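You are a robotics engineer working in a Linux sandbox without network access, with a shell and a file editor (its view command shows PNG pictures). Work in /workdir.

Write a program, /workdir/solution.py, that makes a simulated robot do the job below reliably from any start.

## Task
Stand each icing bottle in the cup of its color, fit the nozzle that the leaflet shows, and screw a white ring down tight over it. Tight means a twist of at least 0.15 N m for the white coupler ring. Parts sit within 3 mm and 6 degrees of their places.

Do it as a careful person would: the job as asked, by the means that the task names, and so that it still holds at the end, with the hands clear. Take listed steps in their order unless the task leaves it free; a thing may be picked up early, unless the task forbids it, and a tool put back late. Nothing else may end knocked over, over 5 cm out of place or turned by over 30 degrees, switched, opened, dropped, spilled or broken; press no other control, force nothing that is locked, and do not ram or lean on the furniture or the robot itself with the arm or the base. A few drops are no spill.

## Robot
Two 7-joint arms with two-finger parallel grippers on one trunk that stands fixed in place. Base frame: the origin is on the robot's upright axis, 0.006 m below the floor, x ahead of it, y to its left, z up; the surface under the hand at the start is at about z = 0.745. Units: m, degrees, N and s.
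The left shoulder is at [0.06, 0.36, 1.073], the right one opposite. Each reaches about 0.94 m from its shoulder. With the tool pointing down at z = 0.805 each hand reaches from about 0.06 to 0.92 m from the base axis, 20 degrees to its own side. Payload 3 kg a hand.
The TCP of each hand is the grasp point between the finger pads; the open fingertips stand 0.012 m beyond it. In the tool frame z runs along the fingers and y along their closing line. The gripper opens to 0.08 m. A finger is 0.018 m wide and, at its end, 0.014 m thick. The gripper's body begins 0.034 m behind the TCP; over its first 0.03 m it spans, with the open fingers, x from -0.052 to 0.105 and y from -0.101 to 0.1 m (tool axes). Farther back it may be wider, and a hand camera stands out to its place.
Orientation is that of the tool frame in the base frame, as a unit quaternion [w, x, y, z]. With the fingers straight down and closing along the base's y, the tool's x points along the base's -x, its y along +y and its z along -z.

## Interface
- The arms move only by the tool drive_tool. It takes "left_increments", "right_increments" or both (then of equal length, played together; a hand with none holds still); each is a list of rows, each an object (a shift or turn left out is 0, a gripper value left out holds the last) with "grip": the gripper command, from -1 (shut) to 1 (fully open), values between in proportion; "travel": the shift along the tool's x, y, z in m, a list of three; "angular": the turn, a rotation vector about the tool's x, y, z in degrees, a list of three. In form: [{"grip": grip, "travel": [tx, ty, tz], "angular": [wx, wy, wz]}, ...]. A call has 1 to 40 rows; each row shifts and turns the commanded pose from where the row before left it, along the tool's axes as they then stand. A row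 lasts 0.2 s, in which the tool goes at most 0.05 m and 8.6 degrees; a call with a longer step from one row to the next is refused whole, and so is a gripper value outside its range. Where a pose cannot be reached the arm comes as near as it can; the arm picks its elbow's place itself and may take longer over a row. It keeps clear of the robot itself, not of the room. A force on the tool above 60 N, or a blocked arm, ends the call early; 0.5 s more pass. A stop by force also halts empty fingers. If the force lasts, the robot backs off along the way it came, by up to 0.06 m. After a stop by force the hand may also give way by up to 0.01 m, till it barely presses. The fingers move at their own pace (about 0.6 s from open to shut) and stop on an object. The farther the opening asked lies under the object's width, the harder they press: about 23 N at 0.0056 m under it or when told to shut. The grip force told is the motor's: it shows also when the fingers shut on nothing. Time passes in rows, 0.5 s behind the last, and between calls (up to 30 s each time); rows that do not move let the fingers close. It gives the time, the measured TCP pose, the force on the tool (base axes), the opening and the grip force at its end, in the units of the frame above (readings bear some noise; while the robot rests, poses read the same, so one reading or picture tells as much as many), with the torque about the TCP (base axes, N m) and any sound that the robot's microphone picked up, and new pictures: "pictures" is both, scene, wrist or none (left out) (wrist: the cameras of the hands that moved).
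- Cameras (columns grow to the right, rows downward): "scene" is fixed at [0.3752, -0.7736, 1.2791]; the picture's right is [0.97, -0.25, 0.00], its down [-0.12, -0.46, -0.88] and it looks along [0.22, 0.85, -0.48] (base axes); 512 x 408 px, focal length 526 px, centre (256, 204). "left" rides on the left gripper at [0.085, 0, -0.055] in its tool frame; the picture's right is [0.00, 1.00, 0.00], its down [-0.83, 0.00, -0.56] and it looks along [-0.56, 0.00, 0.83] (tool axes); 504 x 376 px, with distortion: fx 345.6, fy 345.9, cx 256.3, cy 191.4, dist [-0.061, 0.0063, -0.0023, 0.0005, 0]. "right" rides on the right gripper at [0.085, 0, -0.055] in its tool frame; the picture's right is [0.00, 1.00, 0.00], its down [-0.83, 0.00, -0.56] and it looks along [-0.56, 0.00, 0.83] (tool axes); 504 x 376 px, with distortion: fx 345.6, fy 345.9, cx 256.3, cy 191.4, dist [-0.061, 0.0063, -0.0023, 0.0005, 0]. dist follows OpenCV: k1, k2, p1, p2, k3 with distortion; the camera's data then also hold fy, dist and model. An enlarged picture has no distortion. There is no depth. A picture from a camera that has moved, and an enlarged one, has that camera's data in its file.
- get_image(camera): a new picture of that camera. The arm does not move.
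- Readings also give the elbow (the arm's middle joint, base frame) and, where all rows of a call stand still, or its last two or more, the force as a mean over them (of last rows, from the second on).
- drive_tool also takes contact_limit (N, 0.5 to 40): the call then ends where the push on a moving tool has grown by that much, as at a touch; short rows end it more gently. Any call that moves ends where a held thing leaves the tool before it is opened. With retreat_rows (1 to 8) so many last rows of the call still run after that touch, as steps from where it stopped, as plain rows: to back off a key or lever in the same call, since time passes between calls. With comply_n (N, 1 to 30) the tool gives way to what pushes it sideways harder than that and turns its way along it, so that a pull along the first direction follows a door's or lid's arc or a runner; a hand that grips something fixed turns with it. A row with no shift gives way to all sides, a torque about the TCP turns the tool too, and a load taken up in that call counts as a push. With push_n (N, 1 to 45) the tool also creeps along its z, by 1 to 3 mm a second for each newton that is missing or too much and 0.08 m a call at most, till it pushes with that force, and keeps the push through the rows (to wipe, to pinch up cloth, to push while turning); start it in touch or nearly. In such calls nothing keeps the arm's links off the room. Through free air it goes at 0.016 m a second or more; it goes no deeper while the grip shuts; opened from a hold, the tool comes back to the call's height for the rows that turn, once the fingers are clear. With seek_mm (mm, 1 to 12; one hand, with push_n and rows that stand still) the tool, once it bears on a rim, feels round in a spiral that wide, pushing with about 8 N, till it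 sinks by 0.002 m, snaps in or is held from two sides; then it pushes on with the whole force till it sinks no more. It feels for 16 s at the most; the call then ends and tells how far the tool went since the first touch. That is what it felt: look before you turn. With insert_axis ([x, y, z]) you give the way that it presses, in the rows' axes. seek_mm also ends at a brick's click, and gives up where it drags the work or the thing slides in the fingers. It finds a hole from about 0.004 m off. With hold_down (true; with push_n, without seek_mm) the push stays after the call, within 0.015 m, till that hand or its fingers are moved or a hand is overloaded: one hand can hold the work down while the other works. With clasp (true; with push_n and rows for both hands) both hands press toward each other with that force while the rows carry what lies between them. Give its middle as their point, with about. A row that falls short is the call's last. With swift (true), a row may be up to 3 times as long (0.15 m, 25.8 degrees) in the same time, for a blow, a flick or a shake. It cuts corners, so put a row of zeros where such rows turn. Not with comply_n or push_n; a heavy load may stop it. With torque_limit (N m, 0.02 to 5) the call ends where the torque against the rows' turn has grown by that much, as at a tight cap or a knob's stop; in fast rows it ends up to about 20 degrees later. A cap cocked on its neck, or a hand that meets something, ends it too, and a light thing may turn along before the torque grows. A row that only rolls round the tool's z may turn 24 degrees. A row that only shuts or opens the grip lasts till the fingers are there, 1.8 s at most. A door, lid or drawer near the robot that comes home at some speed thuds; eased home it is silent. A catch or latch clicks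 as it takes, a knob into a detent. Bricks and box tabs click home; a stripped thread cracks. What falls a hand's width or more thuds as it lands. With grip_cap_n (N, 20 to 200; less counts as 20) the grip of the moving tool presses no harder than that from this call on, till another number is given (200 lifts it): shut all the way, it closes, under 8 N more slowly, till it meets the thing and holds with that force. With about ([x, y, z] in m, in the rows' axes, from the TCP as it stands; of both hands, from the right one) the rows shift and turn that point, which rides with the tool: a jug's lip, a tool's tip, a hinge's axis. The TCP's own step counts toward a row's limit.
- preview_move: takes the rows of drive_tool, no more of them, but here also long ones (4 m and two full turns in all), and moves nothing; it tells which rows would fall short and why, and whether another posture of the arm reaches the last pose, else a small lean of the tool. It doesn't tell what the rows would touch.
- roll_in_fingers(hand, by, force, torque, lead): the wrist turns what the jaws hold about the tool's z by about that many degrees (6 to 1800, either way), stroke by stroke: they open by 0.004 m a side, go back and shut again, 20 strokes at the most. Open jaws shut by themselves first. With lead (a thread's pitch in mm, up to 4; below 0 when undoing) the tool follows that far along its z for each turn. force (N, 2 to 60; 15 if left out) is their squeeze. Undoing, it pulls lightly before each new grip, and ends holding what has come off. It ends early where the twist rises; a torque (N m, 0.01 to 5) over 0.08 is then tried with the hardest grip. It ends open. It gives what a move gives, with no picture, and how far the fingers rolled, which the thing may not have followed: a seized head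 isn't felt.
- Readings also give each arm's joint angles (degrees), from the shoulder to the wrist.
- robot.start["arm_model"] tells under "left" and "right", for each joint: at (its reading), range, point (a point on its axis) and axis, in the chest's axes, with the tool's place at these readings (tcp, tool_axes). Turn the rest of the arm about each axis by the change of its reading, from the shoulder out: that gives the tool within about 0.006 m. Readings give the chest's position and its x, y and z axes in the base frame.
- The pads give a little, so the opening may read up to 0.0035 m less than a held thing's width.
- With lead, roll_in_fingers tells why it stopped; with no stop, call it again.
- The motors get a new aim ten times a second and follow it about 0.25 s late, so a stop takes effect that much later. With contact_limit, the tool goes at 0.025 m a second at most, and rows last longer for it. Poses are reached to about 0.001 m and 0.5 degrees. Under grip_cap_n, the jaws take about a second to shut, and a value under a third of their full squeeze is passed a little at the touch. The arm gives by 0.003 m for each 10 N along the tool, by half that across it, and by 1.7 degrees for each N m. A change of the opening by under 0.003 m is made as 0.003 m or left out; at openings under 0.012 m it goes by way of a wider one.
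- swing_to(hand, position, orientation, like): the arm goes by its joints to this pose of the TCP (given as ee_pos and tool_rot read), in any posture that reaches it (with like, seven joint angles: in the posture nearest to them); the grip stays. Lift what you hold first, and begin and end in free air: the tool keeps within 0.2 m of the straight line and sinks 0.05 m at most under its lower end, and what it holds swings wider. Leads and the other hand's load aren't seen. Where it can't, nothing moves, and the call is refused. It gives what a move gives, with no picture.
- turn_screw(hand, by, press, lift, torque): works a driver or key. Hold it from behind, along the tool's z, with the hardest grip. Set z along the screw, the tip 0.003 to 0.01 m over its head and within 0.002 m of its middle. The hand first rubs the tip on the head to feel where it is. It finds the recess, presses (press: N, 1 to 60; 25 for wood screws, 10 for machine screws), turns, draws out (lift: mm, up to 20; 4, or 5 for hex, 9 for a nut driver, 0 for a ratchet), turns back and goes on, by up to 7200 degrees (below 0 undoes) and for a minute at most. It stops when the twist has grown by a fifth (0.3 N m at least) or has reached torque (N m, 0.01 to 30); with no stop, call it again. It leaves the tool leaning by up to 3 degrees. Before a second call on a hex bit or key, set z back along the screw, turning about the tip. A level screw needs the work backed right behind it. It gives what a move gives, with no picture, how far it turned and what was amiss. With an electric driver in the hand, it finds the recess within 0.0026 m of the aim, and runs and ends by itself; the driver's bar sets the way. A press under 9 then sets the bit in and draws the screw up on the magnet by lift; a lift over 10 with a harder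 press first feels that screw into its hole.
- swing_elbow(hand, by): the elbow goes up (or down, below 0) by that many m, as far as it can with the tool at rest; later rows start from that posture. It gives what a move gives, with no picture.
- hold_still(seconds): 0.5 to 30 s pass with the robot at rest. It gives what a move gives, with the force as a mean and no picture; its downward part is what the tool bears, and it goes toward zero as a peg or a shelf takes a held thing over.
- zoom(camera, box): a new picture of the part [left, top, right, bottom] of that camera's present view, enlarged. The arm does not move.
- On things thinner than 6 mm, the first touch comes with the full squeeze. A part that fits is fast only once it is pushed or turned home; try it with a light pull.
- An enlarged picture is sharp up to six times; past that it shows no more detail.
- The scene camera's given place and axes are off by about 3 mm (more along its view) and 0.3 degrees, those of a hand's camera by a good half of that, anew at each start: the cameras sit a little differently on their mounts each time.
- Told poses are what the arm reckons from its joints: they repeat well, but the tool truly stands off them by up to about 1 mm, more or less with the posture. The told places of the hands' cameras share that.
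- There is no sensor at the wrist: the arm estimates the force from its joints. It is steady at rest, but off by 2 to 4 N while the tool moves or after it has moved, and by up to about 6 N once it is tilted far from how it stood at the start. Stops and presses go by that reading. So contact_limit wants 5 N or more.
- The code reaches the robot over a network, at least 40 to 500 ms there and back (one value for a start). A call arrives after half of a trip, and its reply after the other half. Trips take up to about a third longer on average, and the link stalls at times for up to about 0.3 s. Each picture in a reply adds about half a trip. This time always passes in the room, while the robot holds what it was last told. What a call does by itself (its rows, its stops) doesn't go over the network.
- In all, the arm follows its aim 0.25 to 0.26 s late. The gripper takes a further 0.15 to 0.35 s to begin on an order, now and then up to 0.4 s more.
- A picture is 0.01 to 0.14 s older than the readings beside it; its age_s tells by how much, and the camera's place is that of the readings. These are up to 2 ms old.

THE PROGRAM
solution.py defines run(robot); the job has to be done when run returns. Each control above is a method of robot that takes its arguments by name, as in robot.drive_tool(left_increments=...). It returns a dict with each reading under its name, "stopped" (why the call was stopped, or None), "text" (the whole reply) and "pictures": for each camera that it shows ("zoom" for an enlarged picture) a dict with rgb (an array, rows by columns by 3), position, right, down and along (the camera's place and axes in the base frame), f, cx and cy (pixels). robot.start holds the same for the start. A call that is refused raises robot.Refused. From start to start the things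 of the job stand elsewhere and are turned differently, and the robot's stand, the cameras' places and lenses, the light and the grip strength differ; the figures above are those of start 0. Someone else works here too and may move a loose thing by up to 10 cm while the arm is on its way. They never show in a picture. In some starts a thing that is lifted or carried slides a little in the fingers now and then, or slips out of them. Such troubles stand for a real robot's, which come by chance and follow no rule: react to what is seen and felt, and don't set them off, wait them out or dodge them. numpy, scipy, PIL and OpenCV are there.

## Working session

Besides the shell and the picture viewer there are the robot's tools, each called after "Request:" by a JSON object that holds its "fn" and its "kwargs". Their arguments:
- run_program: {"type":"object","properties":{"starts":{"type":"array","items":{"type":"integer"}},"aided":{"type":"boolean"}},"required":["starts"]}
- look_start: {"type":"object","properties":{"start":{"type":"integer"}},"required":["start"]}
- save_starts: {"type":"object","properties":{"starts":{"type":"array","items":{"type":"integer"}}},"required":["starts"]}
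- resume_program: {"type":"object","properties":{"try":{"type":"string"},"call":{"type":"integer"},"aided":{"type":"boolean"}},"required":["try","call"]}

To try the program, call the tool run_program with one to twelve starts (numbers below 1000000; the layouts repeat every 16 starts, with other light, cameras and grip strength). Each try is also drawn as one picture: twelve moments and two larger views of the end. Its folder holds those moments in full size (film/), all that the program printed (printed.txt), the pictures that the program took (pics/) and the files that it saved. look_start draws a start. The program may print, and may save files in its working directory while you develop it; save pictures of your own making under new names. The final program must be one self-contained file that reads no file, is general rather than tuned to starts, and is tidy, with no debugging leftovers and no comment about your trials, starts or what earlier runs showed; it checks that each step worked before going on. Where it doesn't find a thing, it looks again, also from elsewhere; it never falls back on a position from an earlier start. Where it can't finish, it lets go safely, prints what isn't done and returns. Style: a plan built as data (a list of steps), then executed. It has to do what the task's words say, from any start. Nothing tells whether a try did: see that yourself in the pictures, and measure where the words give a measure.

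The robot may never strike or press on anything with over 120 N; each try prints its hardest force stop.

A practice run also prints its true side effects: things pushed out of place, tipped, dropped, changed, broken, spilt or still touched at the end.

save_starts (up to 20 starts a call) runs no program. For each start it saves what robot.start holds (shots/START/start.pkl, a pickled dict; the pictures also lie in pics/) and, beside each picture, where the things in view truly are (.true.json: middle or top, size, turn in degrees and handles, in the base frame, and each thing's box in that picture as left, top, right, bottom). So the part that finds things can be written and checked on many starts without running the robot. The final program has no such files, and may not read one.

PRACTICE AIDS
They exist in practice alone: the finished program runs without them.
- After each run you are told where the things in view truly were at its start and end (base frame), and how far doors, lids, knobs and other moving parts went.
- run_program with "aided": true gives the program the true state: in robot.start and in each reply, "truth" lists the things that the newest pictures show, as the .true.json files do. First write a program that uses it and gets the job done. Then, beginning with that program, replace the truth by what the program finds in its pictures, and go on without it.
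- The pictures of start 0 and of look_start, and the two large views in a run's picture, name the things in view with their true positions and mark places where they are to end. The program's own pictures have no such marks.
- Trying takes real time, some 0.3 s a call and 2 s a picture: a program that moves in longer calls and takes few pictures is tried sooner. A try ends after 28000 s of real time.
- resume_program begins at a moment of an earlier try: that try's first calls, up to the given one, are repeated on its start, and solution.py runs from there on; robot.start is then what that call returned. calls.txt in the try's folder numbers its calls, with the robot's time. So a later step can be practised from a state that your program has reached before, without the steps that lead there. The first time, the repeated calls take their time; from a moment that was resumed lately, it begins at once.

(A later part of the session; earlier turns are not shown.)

View /workdir/dev/m_scene0.png

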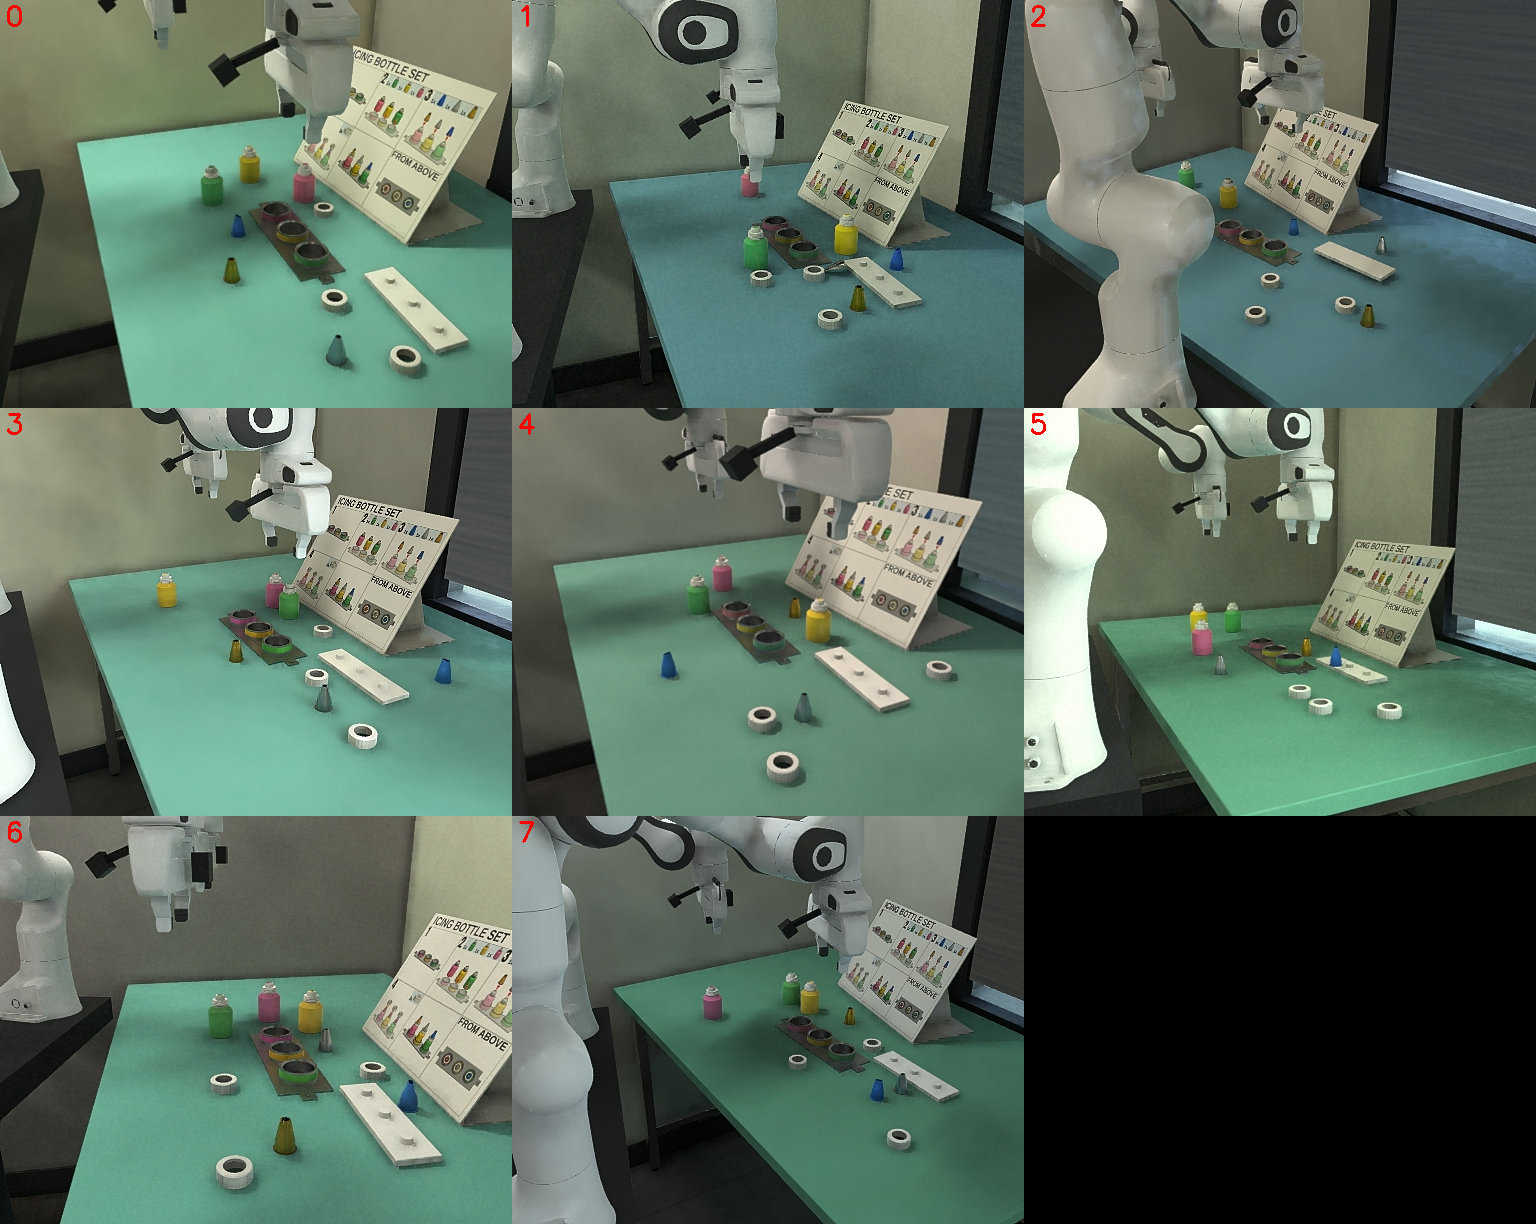

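View /workdir/dev/m_scene1.png

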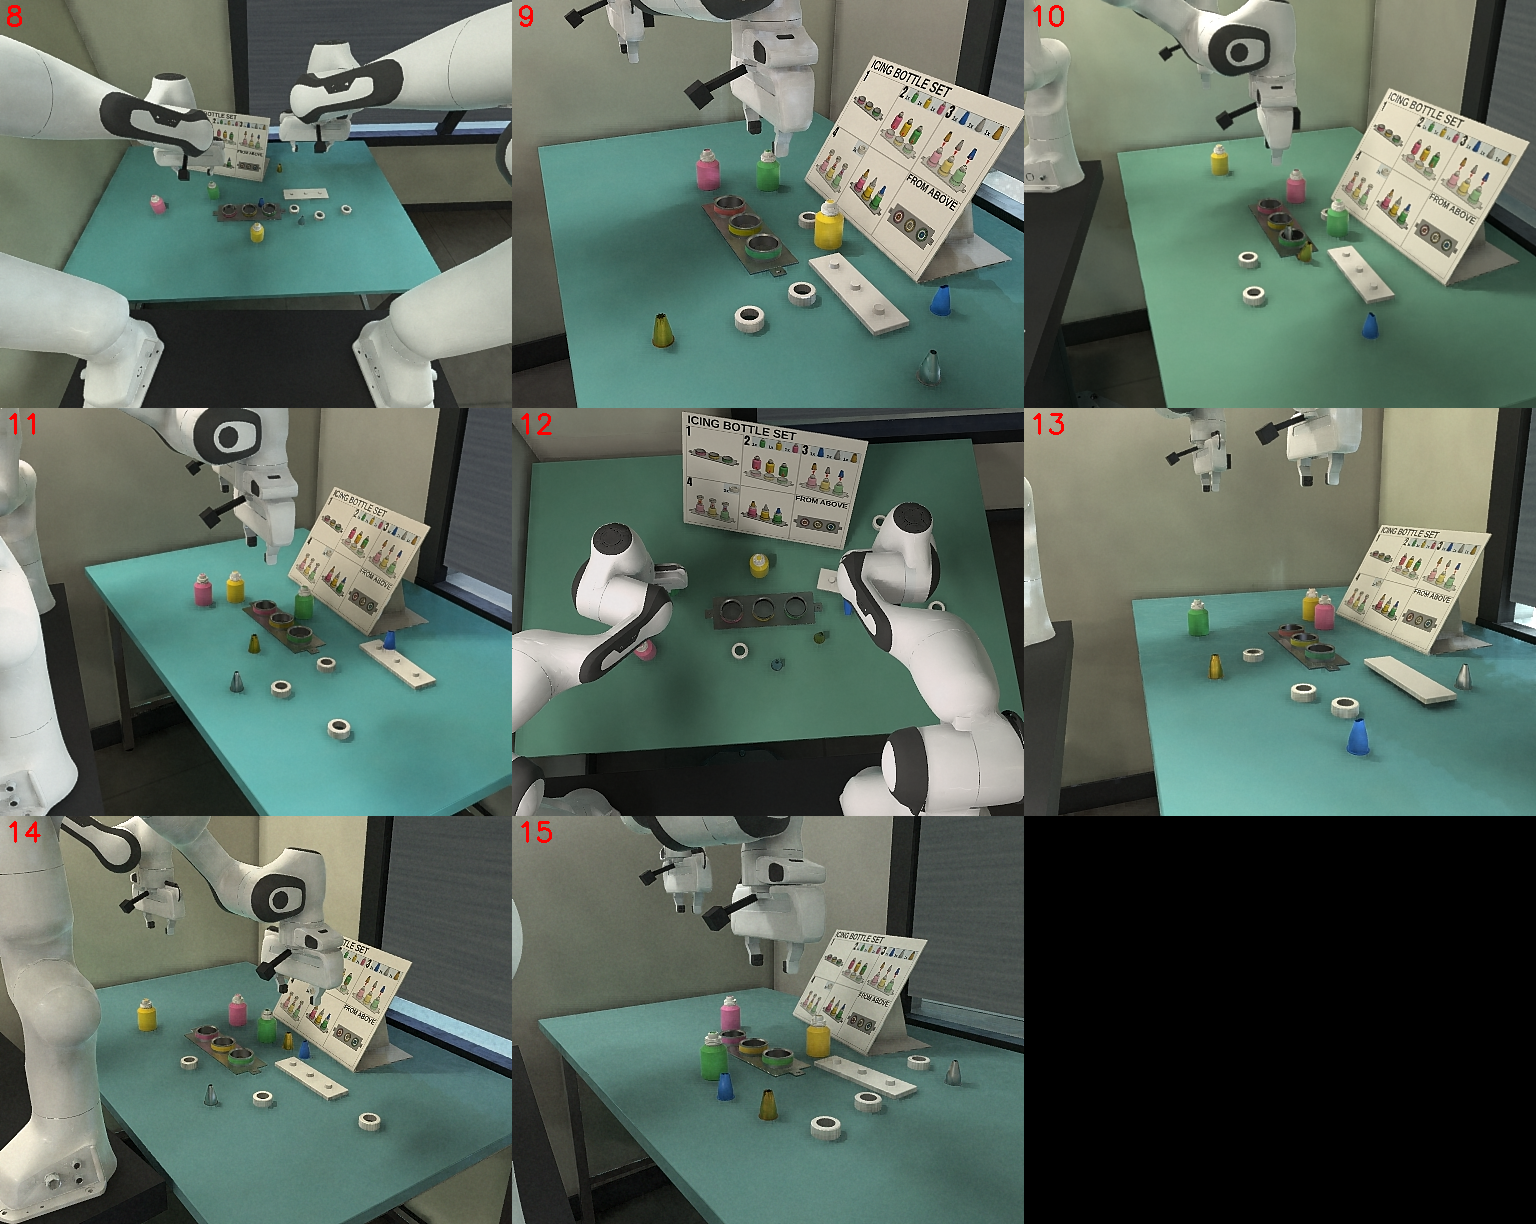

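```bash
cd /workdir && cat > dev/truths.py <<'E'
import json,sys,pickle,glob
def truth(s):
    T={}
    for c in ['scene','left','right']:
        for t in json.load(open(f'shots/{s}/pics/000_{c}.true.json'))['things']:
            T[(t['name'],tuple(t.get('centre',t.get('top',[]))))]=t
    return [T[k] for k in sorted(T)]
if __name__=='__main__':
  for s in map(int,sys.argv[1:]):
    d=pickle.load(open(f'shots/{s}/start.pkl','rb'))
    print('==',s,d['left_ee_pos'],d['left_tool_rot'],d['right_ee_pos'],d['right_tool_rot'],d['chest position'],d['pictures']['left']['f'],d['pictures']['left']['rgb'].shape,d['pictures']['left']['dist'])
    for t in truth(s):
        print('  ',{k:v for k,v in t.items() if k!='box'}.values())
E
python3 dev/truths.py 0 1 2 3 4 5 6 7 8 9 10 11 12 13 14 15 | sed 's/dict_values//; s/icing //; s/coupler //'
```

```text
== 0 [0.4637, 0.2973, 1.0746] [0.0, 0.0, 1.0, 0.0] [0.5851, -0.1842, 1.0612] [0.001, 0.0, 1.0, 0.001] [0.0, -0.0001, 1.0729] 345.6 (376, 504, 3) [-0.061   0.0063 -0.0023  0.0005  0.    ]
   (['blue ribbon nozzle', [0.562, 0.07, 0.765], [0.029, 0.029, 0.04], 121.0, 0, [0.745, 0.785]])
   (['gold star nozzle', [0.519, -0.066, 0.765], [0.029, 0.029, 0.04], 117.0, 0, [0.745, 0.785]])
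   (['green bottle', [0.538, 0.212, 0.786], [0.048, 0.048, 0.082], -22.0, 0, [0.745, 0.827]])
   (['nozzle peg board', [0.772, -0.211, 0.754], [0.19, 0.057, 0.017], -84.0, 0, [0.745, 0.763]])
   (['pink bottle', [0.73, 0.175, 0.786], [0.048, 0.048, 0.082], -68.0, 0, [0.745, 0.827]])
   (['silver round nozzle', [0.619, -0.281, 0.765], [0.029, 0.029, 0.04], -99.0, 0, [0.745, 0.785]])
   (['white ring', [0.66, -0.172, 0.753], [0.04, 0.04, 0.015], -121.0, 0, [0.746, 0.761]])
   (['white ring', [0.705, -0.313, 0.753], [0.04, 0.04, 0.015], -53.0, 0, [0.746, 0.761]])
   (['white ring', [0.749, 0.105, 0.753], [0.04, 0.04, 0.015], 13.0, 0, [0.746, 0.761]])
   (['yellow bottle', [0.641, 0.297, 0.786], [0.048, 0.048, 0.082], -24.0, 0, [0.745, 0.827]])
== 1 [0.5949, 0.1838, 0.982] [0.0, 0.0, 1.0, 0.0] [0.5053, -0.318, 1.0092] [0.0, 0.0, 1.0, 0.0] [-0.0001, 0.0, 1.0729] 345.6 (376, 504, 3) [-0.061   0.0063 -0.0023  0.0005  0.    ]
   (['blue ribbon nozzle', [0.834, -0.191, 0.758], [0.031, 0.031, 0.042], 34.0, 0, [0.737, 0.779]])
   (['gold star nozzle', [0.698, -0.332, 0.758], [0.031, 0.031, 0.042], 34.0, 0, [0.737, 0.779]])
   (['green bottle', [0.549, -0.119, 0.78], [0.05, 0.05, 0.087], -145.0, 0, [0.737, 0.823]])
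   (['leaflet', [0.894, 0.133, 0.87], [0.421, 0.193, 0.266], -76.0, 0, [0.737, 1.003]])
   (['nozzle peg board', [0.773, -0.248, 0.746], [0.201, 0.06, 0.018], -81.0, 0, [0.737, 0.755]])
   (['pink bottle', [0.619, 0.355, 0.78], [0.05, 0.05, 0.087], -11.0, 0, [0.737, 0.823]])
   (['silver round nozzle', [0.701, -0.186, 0.746], [0.031, 0.031, 0.042], -110.0, 105, [0.72, 0.773]])
   (['white ring', [0.546, -0.197, 0.745], [0.042, 0.042, 0.016], 4.0, 0, [0.737, 0.753]])
   (['white ring', [0.632, -0.373, 0.745], [0.042, 0.042, 0.016], -76.0, 0, [0.737, 0.753]])
   (['white ring', [0.654, -0.197, 0.745], [0.042, 0.042, 0.016], -114.0, 0, [0.737, 0.753]])
   (['yellow bottle', [0.758, -0.088, 0.78], [0.05, 0.05, 0.087], 155.0, 0, [0.737, 0.823]])
== 2 [0.4885, 0.2209, 1.0464] [0.0, -0.003, 1.0, 0.0] [0.5234, -0.2067, 1.0795] [0.0, 0.0, 1.0, 0.0] [-0.0, -0.0002, 1.0731] 345.6 (376, 504, 3) [-0.061   0.0063 -0.0023  0.0005  0.    ]
   (['blue ribbon nozzle', [0.671, -0.115, 0.76], [0.03, 0.03, 0.041], -45.0, 0, [0.739, 0.78]])
   (['gold star nozzle', [0.474, -0.485, 0.76], [0.03, 0.03, 0.041], -142.0, 0, [0.739, 0.78]])
   (['green bottle', [0.689, 0.349, 0.781], [0.049, 0.049, 0.084], -2.0, 0, [0.739, 0.823]])
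   (['nozzle peg board', [0.642, -0.326, 0.748], [0.194, 0.058, 0.017], -92.0, 180, [0.739, 0.757]])
   (['pink bottle', [0.555, 0.224, 0.781], [0.049, 0.049, 0.084], -40.0, 0, [0.739, 0.823]])
   (['silver round nozzle', [0.739, -0.339, 0.76], [0.03, 0.03, 0.041], 132.0, 0, [0.739, 0.78]])
   (['white ring', [0.339, -0.313, 0.747], [0.041, 0.041, 0.016], 93.0, 0, [0.739, 0.755]])
   (['white ring', [0.451, -0.244, 0.747], [0.041, 0.041, 0.016], 78.0, 0, [0.739, 0.755]])
   (['white ring', [0.487, -0.421, 0.747], [0.041, 0.041, 0.016], -22.0, 0, [0.739, 0.755]])
   (['yellow bottle', [0.678, 0.143, 0.781], [0.049, 0.049, 0.084], -5.0, 0, [0.739, 0.823]])
== 3 [0.6154, 0.1491, 1.0378] [0.0, 0.0, 1.0, 0.0] [0.5807, -0.2945, 0.9915] [0.0, 0.0, 1.0, 0.0] [0.0001, -0.0, 1.0732] 345.6 (376, 504, 3) [-0.061   0.0063 -0.0023  0.0005  0.    ]
   (['blue ribbon nozzle', [0.825, -0.473, 0.765], [0.03, 0.03, 0.042], 96.0, 0, [0.744, 0.786]])
   (['gold star nozzle', [0.521, -0.213, 0.765], [0.03, 0.03, 0.042], 137.0, 0, [0.744, 0.786]])
   (['green bottle', [0.743, -0.06, 0.787], [0.05, 0.05, 0.086], -56.0, 0, [0.744, 0.83]])
   (['leaflet', [0.909, -0.138, 0.88], [0.43, 0.197, 0.272], -94.0, 0, [0.744, 1.016]])
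   (['nozzle peg board', [0.697, -0.387, 0.753], [0.201, 0.06, 0.018], -92.0, 0, [0.744, 0.762]])
   (['pink bottle', [0.752, 0.024, 0.787], [0.05, 0.05, 0.086], -171.0, 0, [0.744, 0.83]])
   (['silver round nozzle', [0.572, -0.443, 0.765], [0.03, 0.03, 0.042], 49.0, 0, [0.744, 0.786]])
   (['white ring', [0.571, -0.544, 0.752], [0.042, 0.042, 0.016], -158.0, 0, [0.744, 0.76]])
   (['white ring', [0.613, -0.364, 0.752], [0.042, 0.042, 0.016], 70.0, 0, [0.744, 0.76]])
   (['white ring', [0.752, -0.192, 0.752], [0.042, 0.042, 0.016], 143.0, 0, [0.744, 0.76]])
   (['yellow bottle', [0.501, 0.167, 0.787], [0.05, 0.05, 0.086], -115.0, 0, [0.744, 0.83]])
== 4 [0.6425, 0.1815, 0.9922] [0.0, 0.0, 1.0, 0.0] [0.5196, -0.4505, 1.0623] [0.0, 0.001, 1.0, 0.0] [-0.0, -0.0001, 1.0729] 345.6 (376, 504, 3) [-0.061   0.0063 -0.0023  0.0005  0.    ]
   (['blue ribbon nozzle', [0.407, -0.183, 0.768], [0.03, 0.03, 0.041], -155.0, 0, [0.747, 0.788]])
   (['gold star nozzle', [0.729, -0.074, 0.768], [0.03, 0.03, 0.041], 118.0, 0, [0.747, 0.788]])
   (['green bottle', [0.553, 0.053, 0.789], [0.049, 0.049, 0.084], 53.0, 0, [0.747, 0.831]])
   (['leaflet', [0.917, -0.098, 0.882], [0.425, 0.195, 0.268], -87.0, 0, [0.747, 1.016]])
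   (['nozzle peg board', [0.69, -0.351, 0.756], [0.195, 0.059, 0.018], -93.0, 0, [0.747, 0.765]])
   (['pink bottle', [0.656, 0.157, 0.789], [0.049, 0.049, 0.084], -40.0, 0, [0.747, 0.831]])
   (['silver round nozzle', [0.548, -0.401, 0.768], [0.03, 0.03, 0.041], -179.0, 0, [0.747, 0.788]])
   (['white ring', [0.463, -0.488, 0.755], [0.041, 0.041, 0.016], 91.0, 0, [0.747, 0.763]])
   (['white ring', [0.487, -0.385, 0.755], [0.041, 0.041, 0.016], -145.0, 0, [0.747, 0.763]])
   (['white ring', [0.823, -0.405, 0.755], [0.041, 0.041, 0.016], -27.0, 0, [0.747, 0.763]])
   (['yellow bottle', [0.714, -0.189, 0.789], [0.049, 0.049, 0.084], -37.0, 0, [0.747, 0.831]])
== 5 [0.4965, 0.3694, 1.0379] [0.001, 0.0, 1.0, -0.001] [0.5582, -0.1188, 1.0441] [0.0, 0.0, 1.0, 0.0] [-0.0001, -0.0001, 1.0731] 345.6 (376, 504, 3) [-0.061   0.0063 -0.0023  0.0005  0.    ]
   (['blue ribbon nozzle', [0.662, -0.082, 0.768], [0.031, 0.031, 0.042], 52.0, 0, [0.747, 0.789]])
   (['gold star nozzle', [0.653, 0.061, 0.758], [0.031, 0.031, 0.042], 85.0, 0, [0.737, 0.779]])
   (['green bottle', [0.565, 0.399, 0.78], [0.051, 0.051, 0.087], -142.0, 0, [0.737, 0.824]])
   (['leaflet', [0.884, 0.089, 0.873], [0.432, 0.198, 0.273], -87.0, 0, [0.737, 1.01]])
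   (['nozzle peg board', [0.684, -0.109, 0.746], [0.202, 0.061, 0.018], -85.0, 0, [0.737, 0.755]])
   (['pink bottle', [0.413, 0.174, 0.78], [0.051, 0.051, 0.087], -124.0, 0, [0.737, 0.824]])
   (['silver round nozzle', [0.407, -0.014, 0.758], [0.031, 0.031, 0.042], -60.0, 0, [0.737, 0.779]])
   (['white ring', [0.51, -0.221, 0.745], [0.042, 0.042, 0.016], 23.0, 0, [0.737, 0.753]])
   (['white ring', [0.512, -0.311, 0.745], [0.042, 0.042, 0.016], 157.0, 0, [0.737, 0.753]])
   (['white ring', [0.616, -0.378, 0.745], [0.042, 0.042, 0.016], 12.0, 0, [0.737, 0.753]])
   (['yellow bottle', [0.468, 0.429, 0.78], [0.051, 0.051, 0.087], 96.0, 0, [0.737, 0.824]])
== 6 [0.465, 0.3439, 1.0547] [0.0, 0.001, 1.0, 0.0] [0.5075, -0.1295, 1.0409] [0.001, 0.0, 1.0, 0.0] [0.0001, 0.0001, 1.0731] 345.6 (376, 504, 3) [-0.061   0.0063 -0.0023  0.0005  0.    ]
   (['blue ribbon nozzle', [0.854, -0.08, 0.763], [0.033, 0.033, 0.045], 83.0, 0, [0.74, 0.785]])
   (['gold star nozzle', [0.663, -0.206, 0.763], [0.033, 0.033, 0.045], 18.0, 0, [0.74, 0.785]])
   (['green bottle', [0.513, 0.22, 0.787], [0.054, 0.054, 0.092], 118.0, 0, [0.74, 0.833]])
   (['nozzle peg board', [0.809, -0.126, 0.75], [0.214, 0.064, 0.019], -76.0, 0, [0.74, 0.76]])
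   (['pink bottle', [0.614, 0.332, 0.787], [0.054, 0.054, 0.092], -142.0, 0, [0.74, 0.833]])
   (['silver round nozzle', [0.738, 0.151, 0.763], [0.033, 0.033, 0.045], -144.0, 0, [0.74, 0.785]])
   (['white ring', [0.555, -0.034, 0.749], [0.045, 0.045, 0.017], 122.0, 0, [0.74, 0.758]])
   (['white ring', [0.602, -0.272, 0.749], [0.045, 0.045, 0.017], -119.0, 0, [0.74, 0.758]])
   (['white ring', [0.816, 0.036, 0.749], [0.045, 0.045, 0.017], -109.0, 0, [0.74, 0.758]])
   (['yellow bottle', [0.711, 0.266, 0.787], [0.054, 0.054, 0.092], -151.0, 0, [0.74, 0.833]])
== 7 [0.4452, 0.2855, 1.0266] [-0.001, 0.001, 1.0, 0.0] [0.591, -0.145, 1.0682] [0.0, 0.002, 1.0, 0.001] [-0.0001, 0.0002, 1.073] 345.6 (376, 504, 3) [-0.061   0.0063 -0.0023  0.0005  0.    ]
   (['blue ribbon nozzle', [0.707, -0.165, 0.757], [0.033, 0.033, 0.045], -41.0, 0, [0.735, 0.78]])
   (['gold star nozzle', [0.805, 0.194, 0.757], [0.033, 0.033, 0.045], -135.0, 0, [0.735, 0.78]])
   (['green bottle', [0.695, 0.376, 0.781], [0.054, 0.054, 0.092], -172.0, 0, [0.735, 0.827]])
   (['nozzle peg board', [0.829, -0.114, 0.744], [0.215, 0.064, 0.019], -75.0, 0, [0.735, 0.754]])
   (['pink bottle', [0.448, 0.348, 0.781], [0.054, 0.054, 0.092], -123.0, 0, [0.735, 0.827]])
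   (['silver round nozzle', [0.77, -0.158, 0.757], [0.033, 0.033, 0.045], 149.0, 0, [0.735, 0.78]])
   (['white ring', [0.586, 0.019, 0.743], [0.045, 0.045, 0.017], 102.0, 0, [0.735, 0.752]])
   (['white ring', [0.675, -0.319, 0.743], [0.045, 0.045, 0.017], -148.0, 0, [0.735, 0.752]])
   (['white ring', [0.798, 0.041, 0.743], [0.045, 0.045, 0.017], -32.0, 0, [0.735, 0.752]])
   (['yellow bottle', [0.725, 0.298, 0.781], [0.054, 0.054, 0.092], -6.0, 0, [0.735, 0.827]])
== 8 [0.4907, 0.1985, 1.0192] [-0.001, 0.0, 1.0, 0.0] [0.5443, -0.1644, 1.0703] [0.0, 0.0, 1.0, 0.0] [0.0001, 0.0, 1.0729] 345.6 (376, 504, 3) [-0.061   0.0063 -0.0023  0.0005  0.    ]
   (['blue ribbon nozzle', [0.586, -0.015, 0.771], [0.029, 0.029, 0.04], -79.0, 0, [0.75, 0.791]])
   (['gold star nozzle', [0.811, -0.106, 0.767], [0.029, 0.029, 0.04], -170.0, 0, [0.747, 0.787]])
   (['green bottle', [0.642, 0.192, 0.788], [0.048, 0.048, 0.083], -5.0, 0, [0.746, 0.829]])
   (['leaflet', [0.865, 0.148, 0.87], [0.391, 0.179, 0.247], -104.0, 0, [0.747, 0.993]])
   (['nozzle peg board', [0.649, -0.211, 0.755], [0.192, 0.058, 0.017], -88.0, 0, [0.746, 0.764]])
   (['pink bottle', [0.563, 0.409, 0.788], [0.048, 0.048, 0.083], 150.0, 0, [0.746, 0.829]])
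   (['silver round nozzle', [0.496, -0.174, 0.767], [0.029, 0.029, 0.04], -119.0, 0, [0.747, 0.787]])
   (['white ring', [0.525, -0.251, 0.754], [0.04, 0.04, 0.015], 11.0, 0, [0.747, 0.762]])
   (['white ring', [0.556, -0.366, 0.754], [0.04, 0.04, 0.015], 108.0, 0, [0.747, 0.762]])
   (['white ring', [0.56, -0.152, 0.754], [0.04, 0.04, 0.015], -86.0, 0, [0.747, 0.762]])
   (['yellow bottle', [0.425, 0.002, 0.788], [0.048, 0.048, 0.083], -105.0, 0, [0.746, 0.829]])
== 9 [0.4795, 0.3177, 1.0433] [0.001, 0.0, 1.0, 0.0] [0.588, -0.1329, 1.004] [0.0, 0.0, 1.0, 0.0] [-0.0002, -0.0001, 1.073] 345.6 (376, 504, 3) [-0.061   0.0063 -0.0023  0.0005  0.    ]
   (['blue ribbon nozzle', [0.821, -0.269, 0.757], [0.031, 0.031, 0.043], 2.0, 0, [0.735, 0.778]])
   (['gold star nozzle', [0.412, -0.178, 0.757], [0.031, 0.031, 0.043], 34.0, 0, [0.735, 0.778]])
   (['green bottle', [0.745, 0.241, 0.779], [0.051, 0.051, 0.088], 107.0, 0, [0.735, 0.823]])
   (['leaflet', [0.932, 0.018, 0.874], [0.439, 0.201, 0.277], -91.0, 0, [0.735, 1.012]])
   (['nozzle peg board', [0.722, -0.181, 0.744], [0.206, 0.062, 0.018], -89.0, 0, [0.735, 0.753]])
   (['pink bottle', [0.622, 0.295, 0.779], [0.051, 0.051, 0.088], -134.0, 0, [0.735, 0.823]])
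   (['silver round nozzle', [0.716, -0.379, 0.757], [0.031, 0.031, 0.043], -111.0, 0, [0.735, 0.778]])
   (['white ring', [0.539, -0.189, 0.743], [0.043, 0.043, 0.016], -87.0, 0, [0.735, 0.751]])
   (['white ring', [0.637, -0.162, 0.743], [0.043, 0.043, 0.016], 22.0, 0, [0.735, 0.751]])
   (['white ring', [0.756, 0.052, 0.743], [0.043, 0.043, 0.016], 150.0, 0, [0.735, 0.751]])
   (['yellow bottle', [0.754, -0.03, 0.779], [0.051, 0.051, 0.088], -18.0, 0, [0.735, 0.823]])
== 10 [0.4954, 0.2001, 1.054] [0.0, 0.001, 1.0, 0.0] [0.6091, -0.1837, 1.0006] [0.0, 0.0, 1.0, 0.0] [-0.0, 0.0, 1.0731] 345.6 (376, 504, 3) [-0.061   0.0063 -0.0023  0.0005  0.    ]
   (['blue ribbon nozzle', [0.746, -0.449, 0.76], [0.031, 0.031, 0.042], 109.0, 0, [0.739, 0.781]])
   (['gold star nozzle', [0.683, -0.185, 0.763], [0.031, 0.031, 0.042], 25.0, 16, [0.738, 0.789]])
   (['green bottle', [0.779, -0.077, 0.782], [0.05, 0.05, 0.087], 86.0, 0, [0.739, 0.825]])
   (['leaflet', [0.972, -0.085, 0.882], [0.452, 0.207, 0.286], -73.0, 0, [0.739, 1.024]])
   (['nozzle peg board', [0.779, -0.26, 0.748], [0.201, 0.06, 0.018], -81.0, 0, [0.739, 0.757]])
   (['pink bottle', [0.715, 0.116, 0.782], [0.05, 0.05, 0.087], -22.0, 0, [0.739, 0.825]])
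   (['silver round nozzle', [0.655, -0.107, 0.764], [0.031, 0.031, 0.042], -115.0, 0, [0.743, 0.785]])
   (['white ring', [0.551, -0.311, 0.747], [0.042, 0.042, 0.016], -53.0, 0, [0.739, 0.755]])
   (['white ring', [0.555, -0.177, 0.747], [0.042, 0.042, 0.016], -114.0, 0, [0.739, 0.755]])
   (['white ring', [0.78, 0.003, 0.747], [0.042, 0.042, 0.016], -1.0, 0, [0.739, 0.755]])
   (['yellow bottle', [0.527, 0.336, 0.782], [0.05, 0.05, 0.087], -174.0, 0, [0.739, 0.825]])
== 11 [0.5821, 0.1395, 1.0678] [0.0, -0.001, 1.0, 0.0] [0.501, -0.2763, 1.0753] [0.0, 0.0, 1.0, 0.0] [-0.0002, -0.0001, 1.073] 345.6 (376, 504, 3) [-0.061   0.0063 -0.0023  0.0005  0.    ]
   (['blue ribbon nozzle', [0.861, -0.197, 0.774], [0.03, 0.03, 0.042], -37.0, 0, [0.753, 0.795]])
   (['gold star nozzle', [0.56, -0.085, 0.764], [0.03, 0.03, 0.042], -17.0, 0, [0.743, 0.785]])
   (['green bottle', [0.747, 0.039, 0.786], [0.05, 0.05, 0.086], 125.0, 0, [0.743, 0.829]])
   (['leaflet', [0.925, 0.092, 0.876], [0.42, 0.193, 0.265], -85.0, 0, [0.743, 1.009]])
   (['pink bottle', [0.519, 0.208, 0.786], [0.05, 0.05, 0.086], 108.0, 0, [0.743, 0.829]])
   (['silver round nozzle', [0.47, -0.221, 0.764], [0.03, 0.03, 0.042], 79.0, 0, [0.743, 0.785]])
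   (['white ring', [0.553, -0.265, 0.751], [0.042, 0.042, 0.016], -94.0, 0, [0.743, 0.759]])
   (['white ring', [0.604, -0.425, 0.751], [0.042, 0.042, 0.016], -120.0, 0, [0.743, 0.759]])
   (['white ring', [0.685, -0.214, 0.751], [0.042, 0.042, 0.016], -134.0, 0, [0.743, 0.759]])
   (['yellow bottle', [0.609, 0.195, 0.786], [0.05, 0.05, 0.086], 128.0, 0, [0.743, 0.829]])
== 12 [0.5504, 0.1506, 0.9849] [0.0, 0.0, 1.0, 0.0] [0.5503, -0.3849, 0.9912] [0.0, 0.0, 1.0, 0.0] [-0.0002, 0.0, 1.0732] 345.6 (376, 504, 3) [-0.061   0.0063 -0.0023  0.0005  0.    ]
   (['blue ribbon nozzle', [0.547, -0.342, 0.744], [0.031, 0.031, 0.042], 78.0, 100, [0.721, 0.766]])
   (['gold star nozzle', [0.469, -0.258, 0.754], [0.031, 0.031, 0.042], 90.0, 0, [0.733, 0.775]])
   (['green bottle', [0.639, 0.133, 0.776], [0.051, 0.051, 0.087], -40.0, 0, [0.732, 0.819]])
   (['leaflet', [0.873, -0.154, 0.876], [0.455, 0.208, 0.287], -105.0, 0, [0.732, 1.02]])
   (['nozzle peg board', [0.606, -0.369, 0.742], [0.202, 0.061, 0.018], -107.0, 0, [0.732, 0.751]])
   (['pink bottle', [0.466, 0.201, 0.776], [0.051, 0.051, 0.087], -61.0, 0, [0.732, 0.819]])
   (['silver round nozzle', [0.405, -0.139, 0.754], [0.031, 0.031, 0.042], -160.0, 0, [0.733, 0.775]])
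   (['white ring', [0.447, -0.045, 0.741], [0.042, 0.042, 0.016], 52.0, 0, [0.732, 0.749]])
   (['white ring', [0.524, -0.578, 0.741], [0.042, 0.042, 0.016], -123.0, 0, [0.732, 0.749]])
   (['white ring', [0.787, -0.46, 0.741], [0.042, 0.042, 0.016], 48.0, 0, [0.732, 0.749]])
   (['yellow bottle', [0.675, -0.112, 0.776], [0.051, 0.051, 0.087], -93.0, 0, [0.732, 0.819]])
== 13 [0.5256, 0.3724, 1.0885] [0.0, 0.0, 1.0, 0.0] [0.5947, -0.1074, 1.0906] [0.0, 0.0, 1.0, 0.0] [-0.0001, -0.0001, 1.0731] 345.6 (376, 504, 3) [-0.061   0.0063 -0.0023  0.0005  0.    ]
   (['blue ribbon nozzle', [0.526, -0.371, 0.761], [0.03, 0.03, 0.041], -165.0, 0, [0.741, 0.782]])
   (['gold star nozzle', [0.42, -0.051, 0.761], [0.03, 0.03, 0.041], -139.0, 0, [0.741, 0.782]])
   (['green bottle', [0.452, 0.237, 0.783], [0.049, 0.049, 0.084], 96.0, 0, [0.741, 0.825]])
   (['nozzle peg board', [0.72, -0.211, 0.75], [0.195, 0.059, 0.018], -93.0, 180, [0.741, 0.758]])
   (['pink bottle', [0.758, 0.171, 0.783], [0.049, 0.049, 0.084], -14.0, 0, [0.741, 0.825]])
   (['silver round nozzle', [0.804, -0.26, 0.761], [0.03, 0.03, 0.041], 26.0, 0, [0.741, 0.782]])
   (['white ring', [0.516, 0.015, 0.749], [0.041, 0.041, 0.016], 2.0, 0, [0.741, 0.757]])
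   (['white ring', [0.531, -0.195, 0.749], [0.041, 0.041, 0.016], -83.0, 0, [0.741, 0.757]])
   (['white ring', [0.565, -0.269, 0.749], [0.041, 0.041, 0.016], -124.0, 0, [0.741, 0.757]])
   (['yellow bottle', [0.767, 0.263, 0.783], [0.049, 0.049, 0.084], 10.0, 0, [0.741, 0.825]])
== 14 [0.5409, 0.0932, 1.0267] [0.0, 0.0, 1.0, 0.0] [0.5403, -0.4317, 0.9826] [0.0, 0.0, 1.0, 0.0] [0.0002, 0.0, 1.0732] 345.6 (376, 504, 3) [-0.061   0.0063 -0.0023  0.0005  0.    ]
   (['blue ribbon nozzle', [0.709, -0.298, 0.754], [0.031, 0.031, 0.043], -177.0, 0, [0.732, 0.775]])
   (['gold star nozzle', [0.714, -0.232, 0.754], [0.031, 0.031, 0.043], 137.0, 0, [0.732, 0.775]])
   (['green bottle', [0.704, -0.158, 0.776], [0.051, 0.051, 0.088], 68.0, 0, [0.732, 0.82]])
   (['leaflet', [0.875, -0.262, 0.863], [0.413, 0.189, 0.261], -104.0, 0, [0.733, 0.993]])
   (['nozzle peg board', [0.631, -0.392, 0.742], [0.204, 0.061, 0.018], -97.0, 0, [0.732, 0.751]])
   (['pink bottle', [0.718, -0.018, 0.776], [0.051, 0.051, 0.088], -67.0, 0, [0.732, 0.82]])
   (['silver round nozzle', [0.389, -0.323, 0.754], [0.031, 0.031, 0.043], 21.0, 0, [0.732, 0.775]])
   (['white ring', [0.454, -0.148, 0.741], [0.043, 0.043, 0.016], 71.0, 0, [0.732, 0.749]])
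   (['white ring', [0.476, -0.397, 0.741], [0.043, 0.043, 0.016], 46.0, 0, [0.732, 0.749]])
   (['white ring', [0.582, -0.607, 0.741], [0.043, 0.043, 0.016], -69.0, 0, [0.732, 0.749]])
   (['yellow bottle', [0.498, 0.122, 0.776], [0.051, 0.051, 0.088], -7.0, 0, [0.732, 0.82]])
== 15 [0.5455, 0.2849, 1.0692] [0.0, 0.0, 1.0, 0.0] [0.4892, -0.1622, 0.9968] [0.0, 0.0, 1.0, 0.0] [0.0001, 0.0001, 1.0732] 345.6 (376, 504, 3) [-0.061   0.0063 -0.0023  0.0005  0.    ]
   (['blue ribbon nozzle', [0.455, -0.057, 0.763], [0.033, 0.033, 0.045], -36.0, 0, [0.74, 0.786]])
   (['gold star nozzle', [0.48, -0.162, 0.763], [0.033, 0.033, 0.045], -21.0, 0, [0.74, 0.786]])
   (['green bottle', [0.482, 0.043, 0.787], [0.054, 0.054, 0.093], -31.0, 0, [0.74, 0.833]])
   (['nozzle peg board', [0.725, -0.127, 0.75], [0.215, 0.065, 0.019], -86.0, 0, [0.74, 0.76]])
   (['pink bottle', [0.671, 0.326, 0.787], [0.054, 0.054, 0.093], 30.0, 0, [0.74, 0.833]])
   (['silver round nozzle', [0.855, -0.243, 0.763], [0.033, 0.033, 0.045], 82.0, 0, [0.74, 0.786]])
   (['white ring', [0.524, -0.257, 0.749], [0.045, 0.045, 0.017], 105.0, 0, [0.74, 0.758]])
   (['white ring', [0.642, -0.227, 0.749], [0.045, 0.045, 0.017], -109.0, 0, [0.74, 0.758]])
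   (['white ring', [0.87, -0.148, 0.749], [0.045, 0.045, 0.017], -133.0, 0, [0.74, 0.758]])
   (['yellow bottle', [0.74, 0.031, 0.787], [0.054, 0.054, 0.093], -49.0, 0, [0.74, 0.833]])
```

Request:
{"fn": "save_starts", "kwargs": {"starts": [16,17,18,19,20,21,22,23,24,25,26,27,28,29,30,31,33,42,44,40]}}

```text
shots/16: start.pkl, pics/000_scene.true.json, pics/000_right.true.json, pics/000_left.true.json
shots/17: start.pkl, pics/000_scene.true.json, pics/000_right.true.json, pics/000_left.true.json
shots/18: start.pkl, pics/000_scene.true.json, pics/000_right.true.json, pics/000_left.true.json
shots/19: start.pkl, pics/000_scene.true.json, pics/000_right.true.json, pics/000_left.true.json
shots/20: start.pkl, pics/000_scene.true.json, pics/000_right.true.json, pics/000_left.true.json
shots/21: start.pkl, pics/000_scene.true.json, pics/000_right.true.json, pics/000_left.true.json
shots/22: start.pkl, pics/000_scene.true.json, pics/000_right.true.json, pics/000_left.true.json
shots/23: start.pkl, pics/000_scene.true.json, pics/000_right.true.json, pics/000_left.true.json
shots/24: start.pkl, pics/000_scene.true.json, pics/000_right.true.json, pics/000_left.true.json
shots/25: start.pkl, pics/000_scene.true.json, pics/000_right.true.json, pics/000_left.true.json
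shots/26: start.pkl, pics/000_scene.true.json, pics/000_right.true.json, pics/000_left.true.json
shots/27: start.pkl, pics/000_scene.true.json, pics/000_right.true.json, pics/000_left.true.json
shots/28: start.pkl, pics/000_scene.true.json, pics/000_right.true.json, pics/000_left.true.json
shots/29: start.pkl, pics/000_scene.true.json, pics/000_right.true.json, pics/000_left.true.json
shots/30: start.pkl, pics/000_scene.true.json, pics/000_right.true.json, pics/000_left.true.json
shots/31: start.pkl, pics/000_scene.true.json, pics/000_right.true.json, pics/000_left.true.json
shots/33: start.pkl, pics/000_scene.true.json, pics/000_right.true.json, pics/000_left.true.json
shots/42: start.pkl, pics/000_scene.true.json, pics/000_right.true.json, pics/000_left.true.json
shots/44: start.pkl, pics/000_scene.true.json, pics/000_right.true.json, pics/000_left.true.json
shots/40: start.pkl, pics/000_scene.true.json, pics/000_right.true.json, pics/000_left.true.json
```

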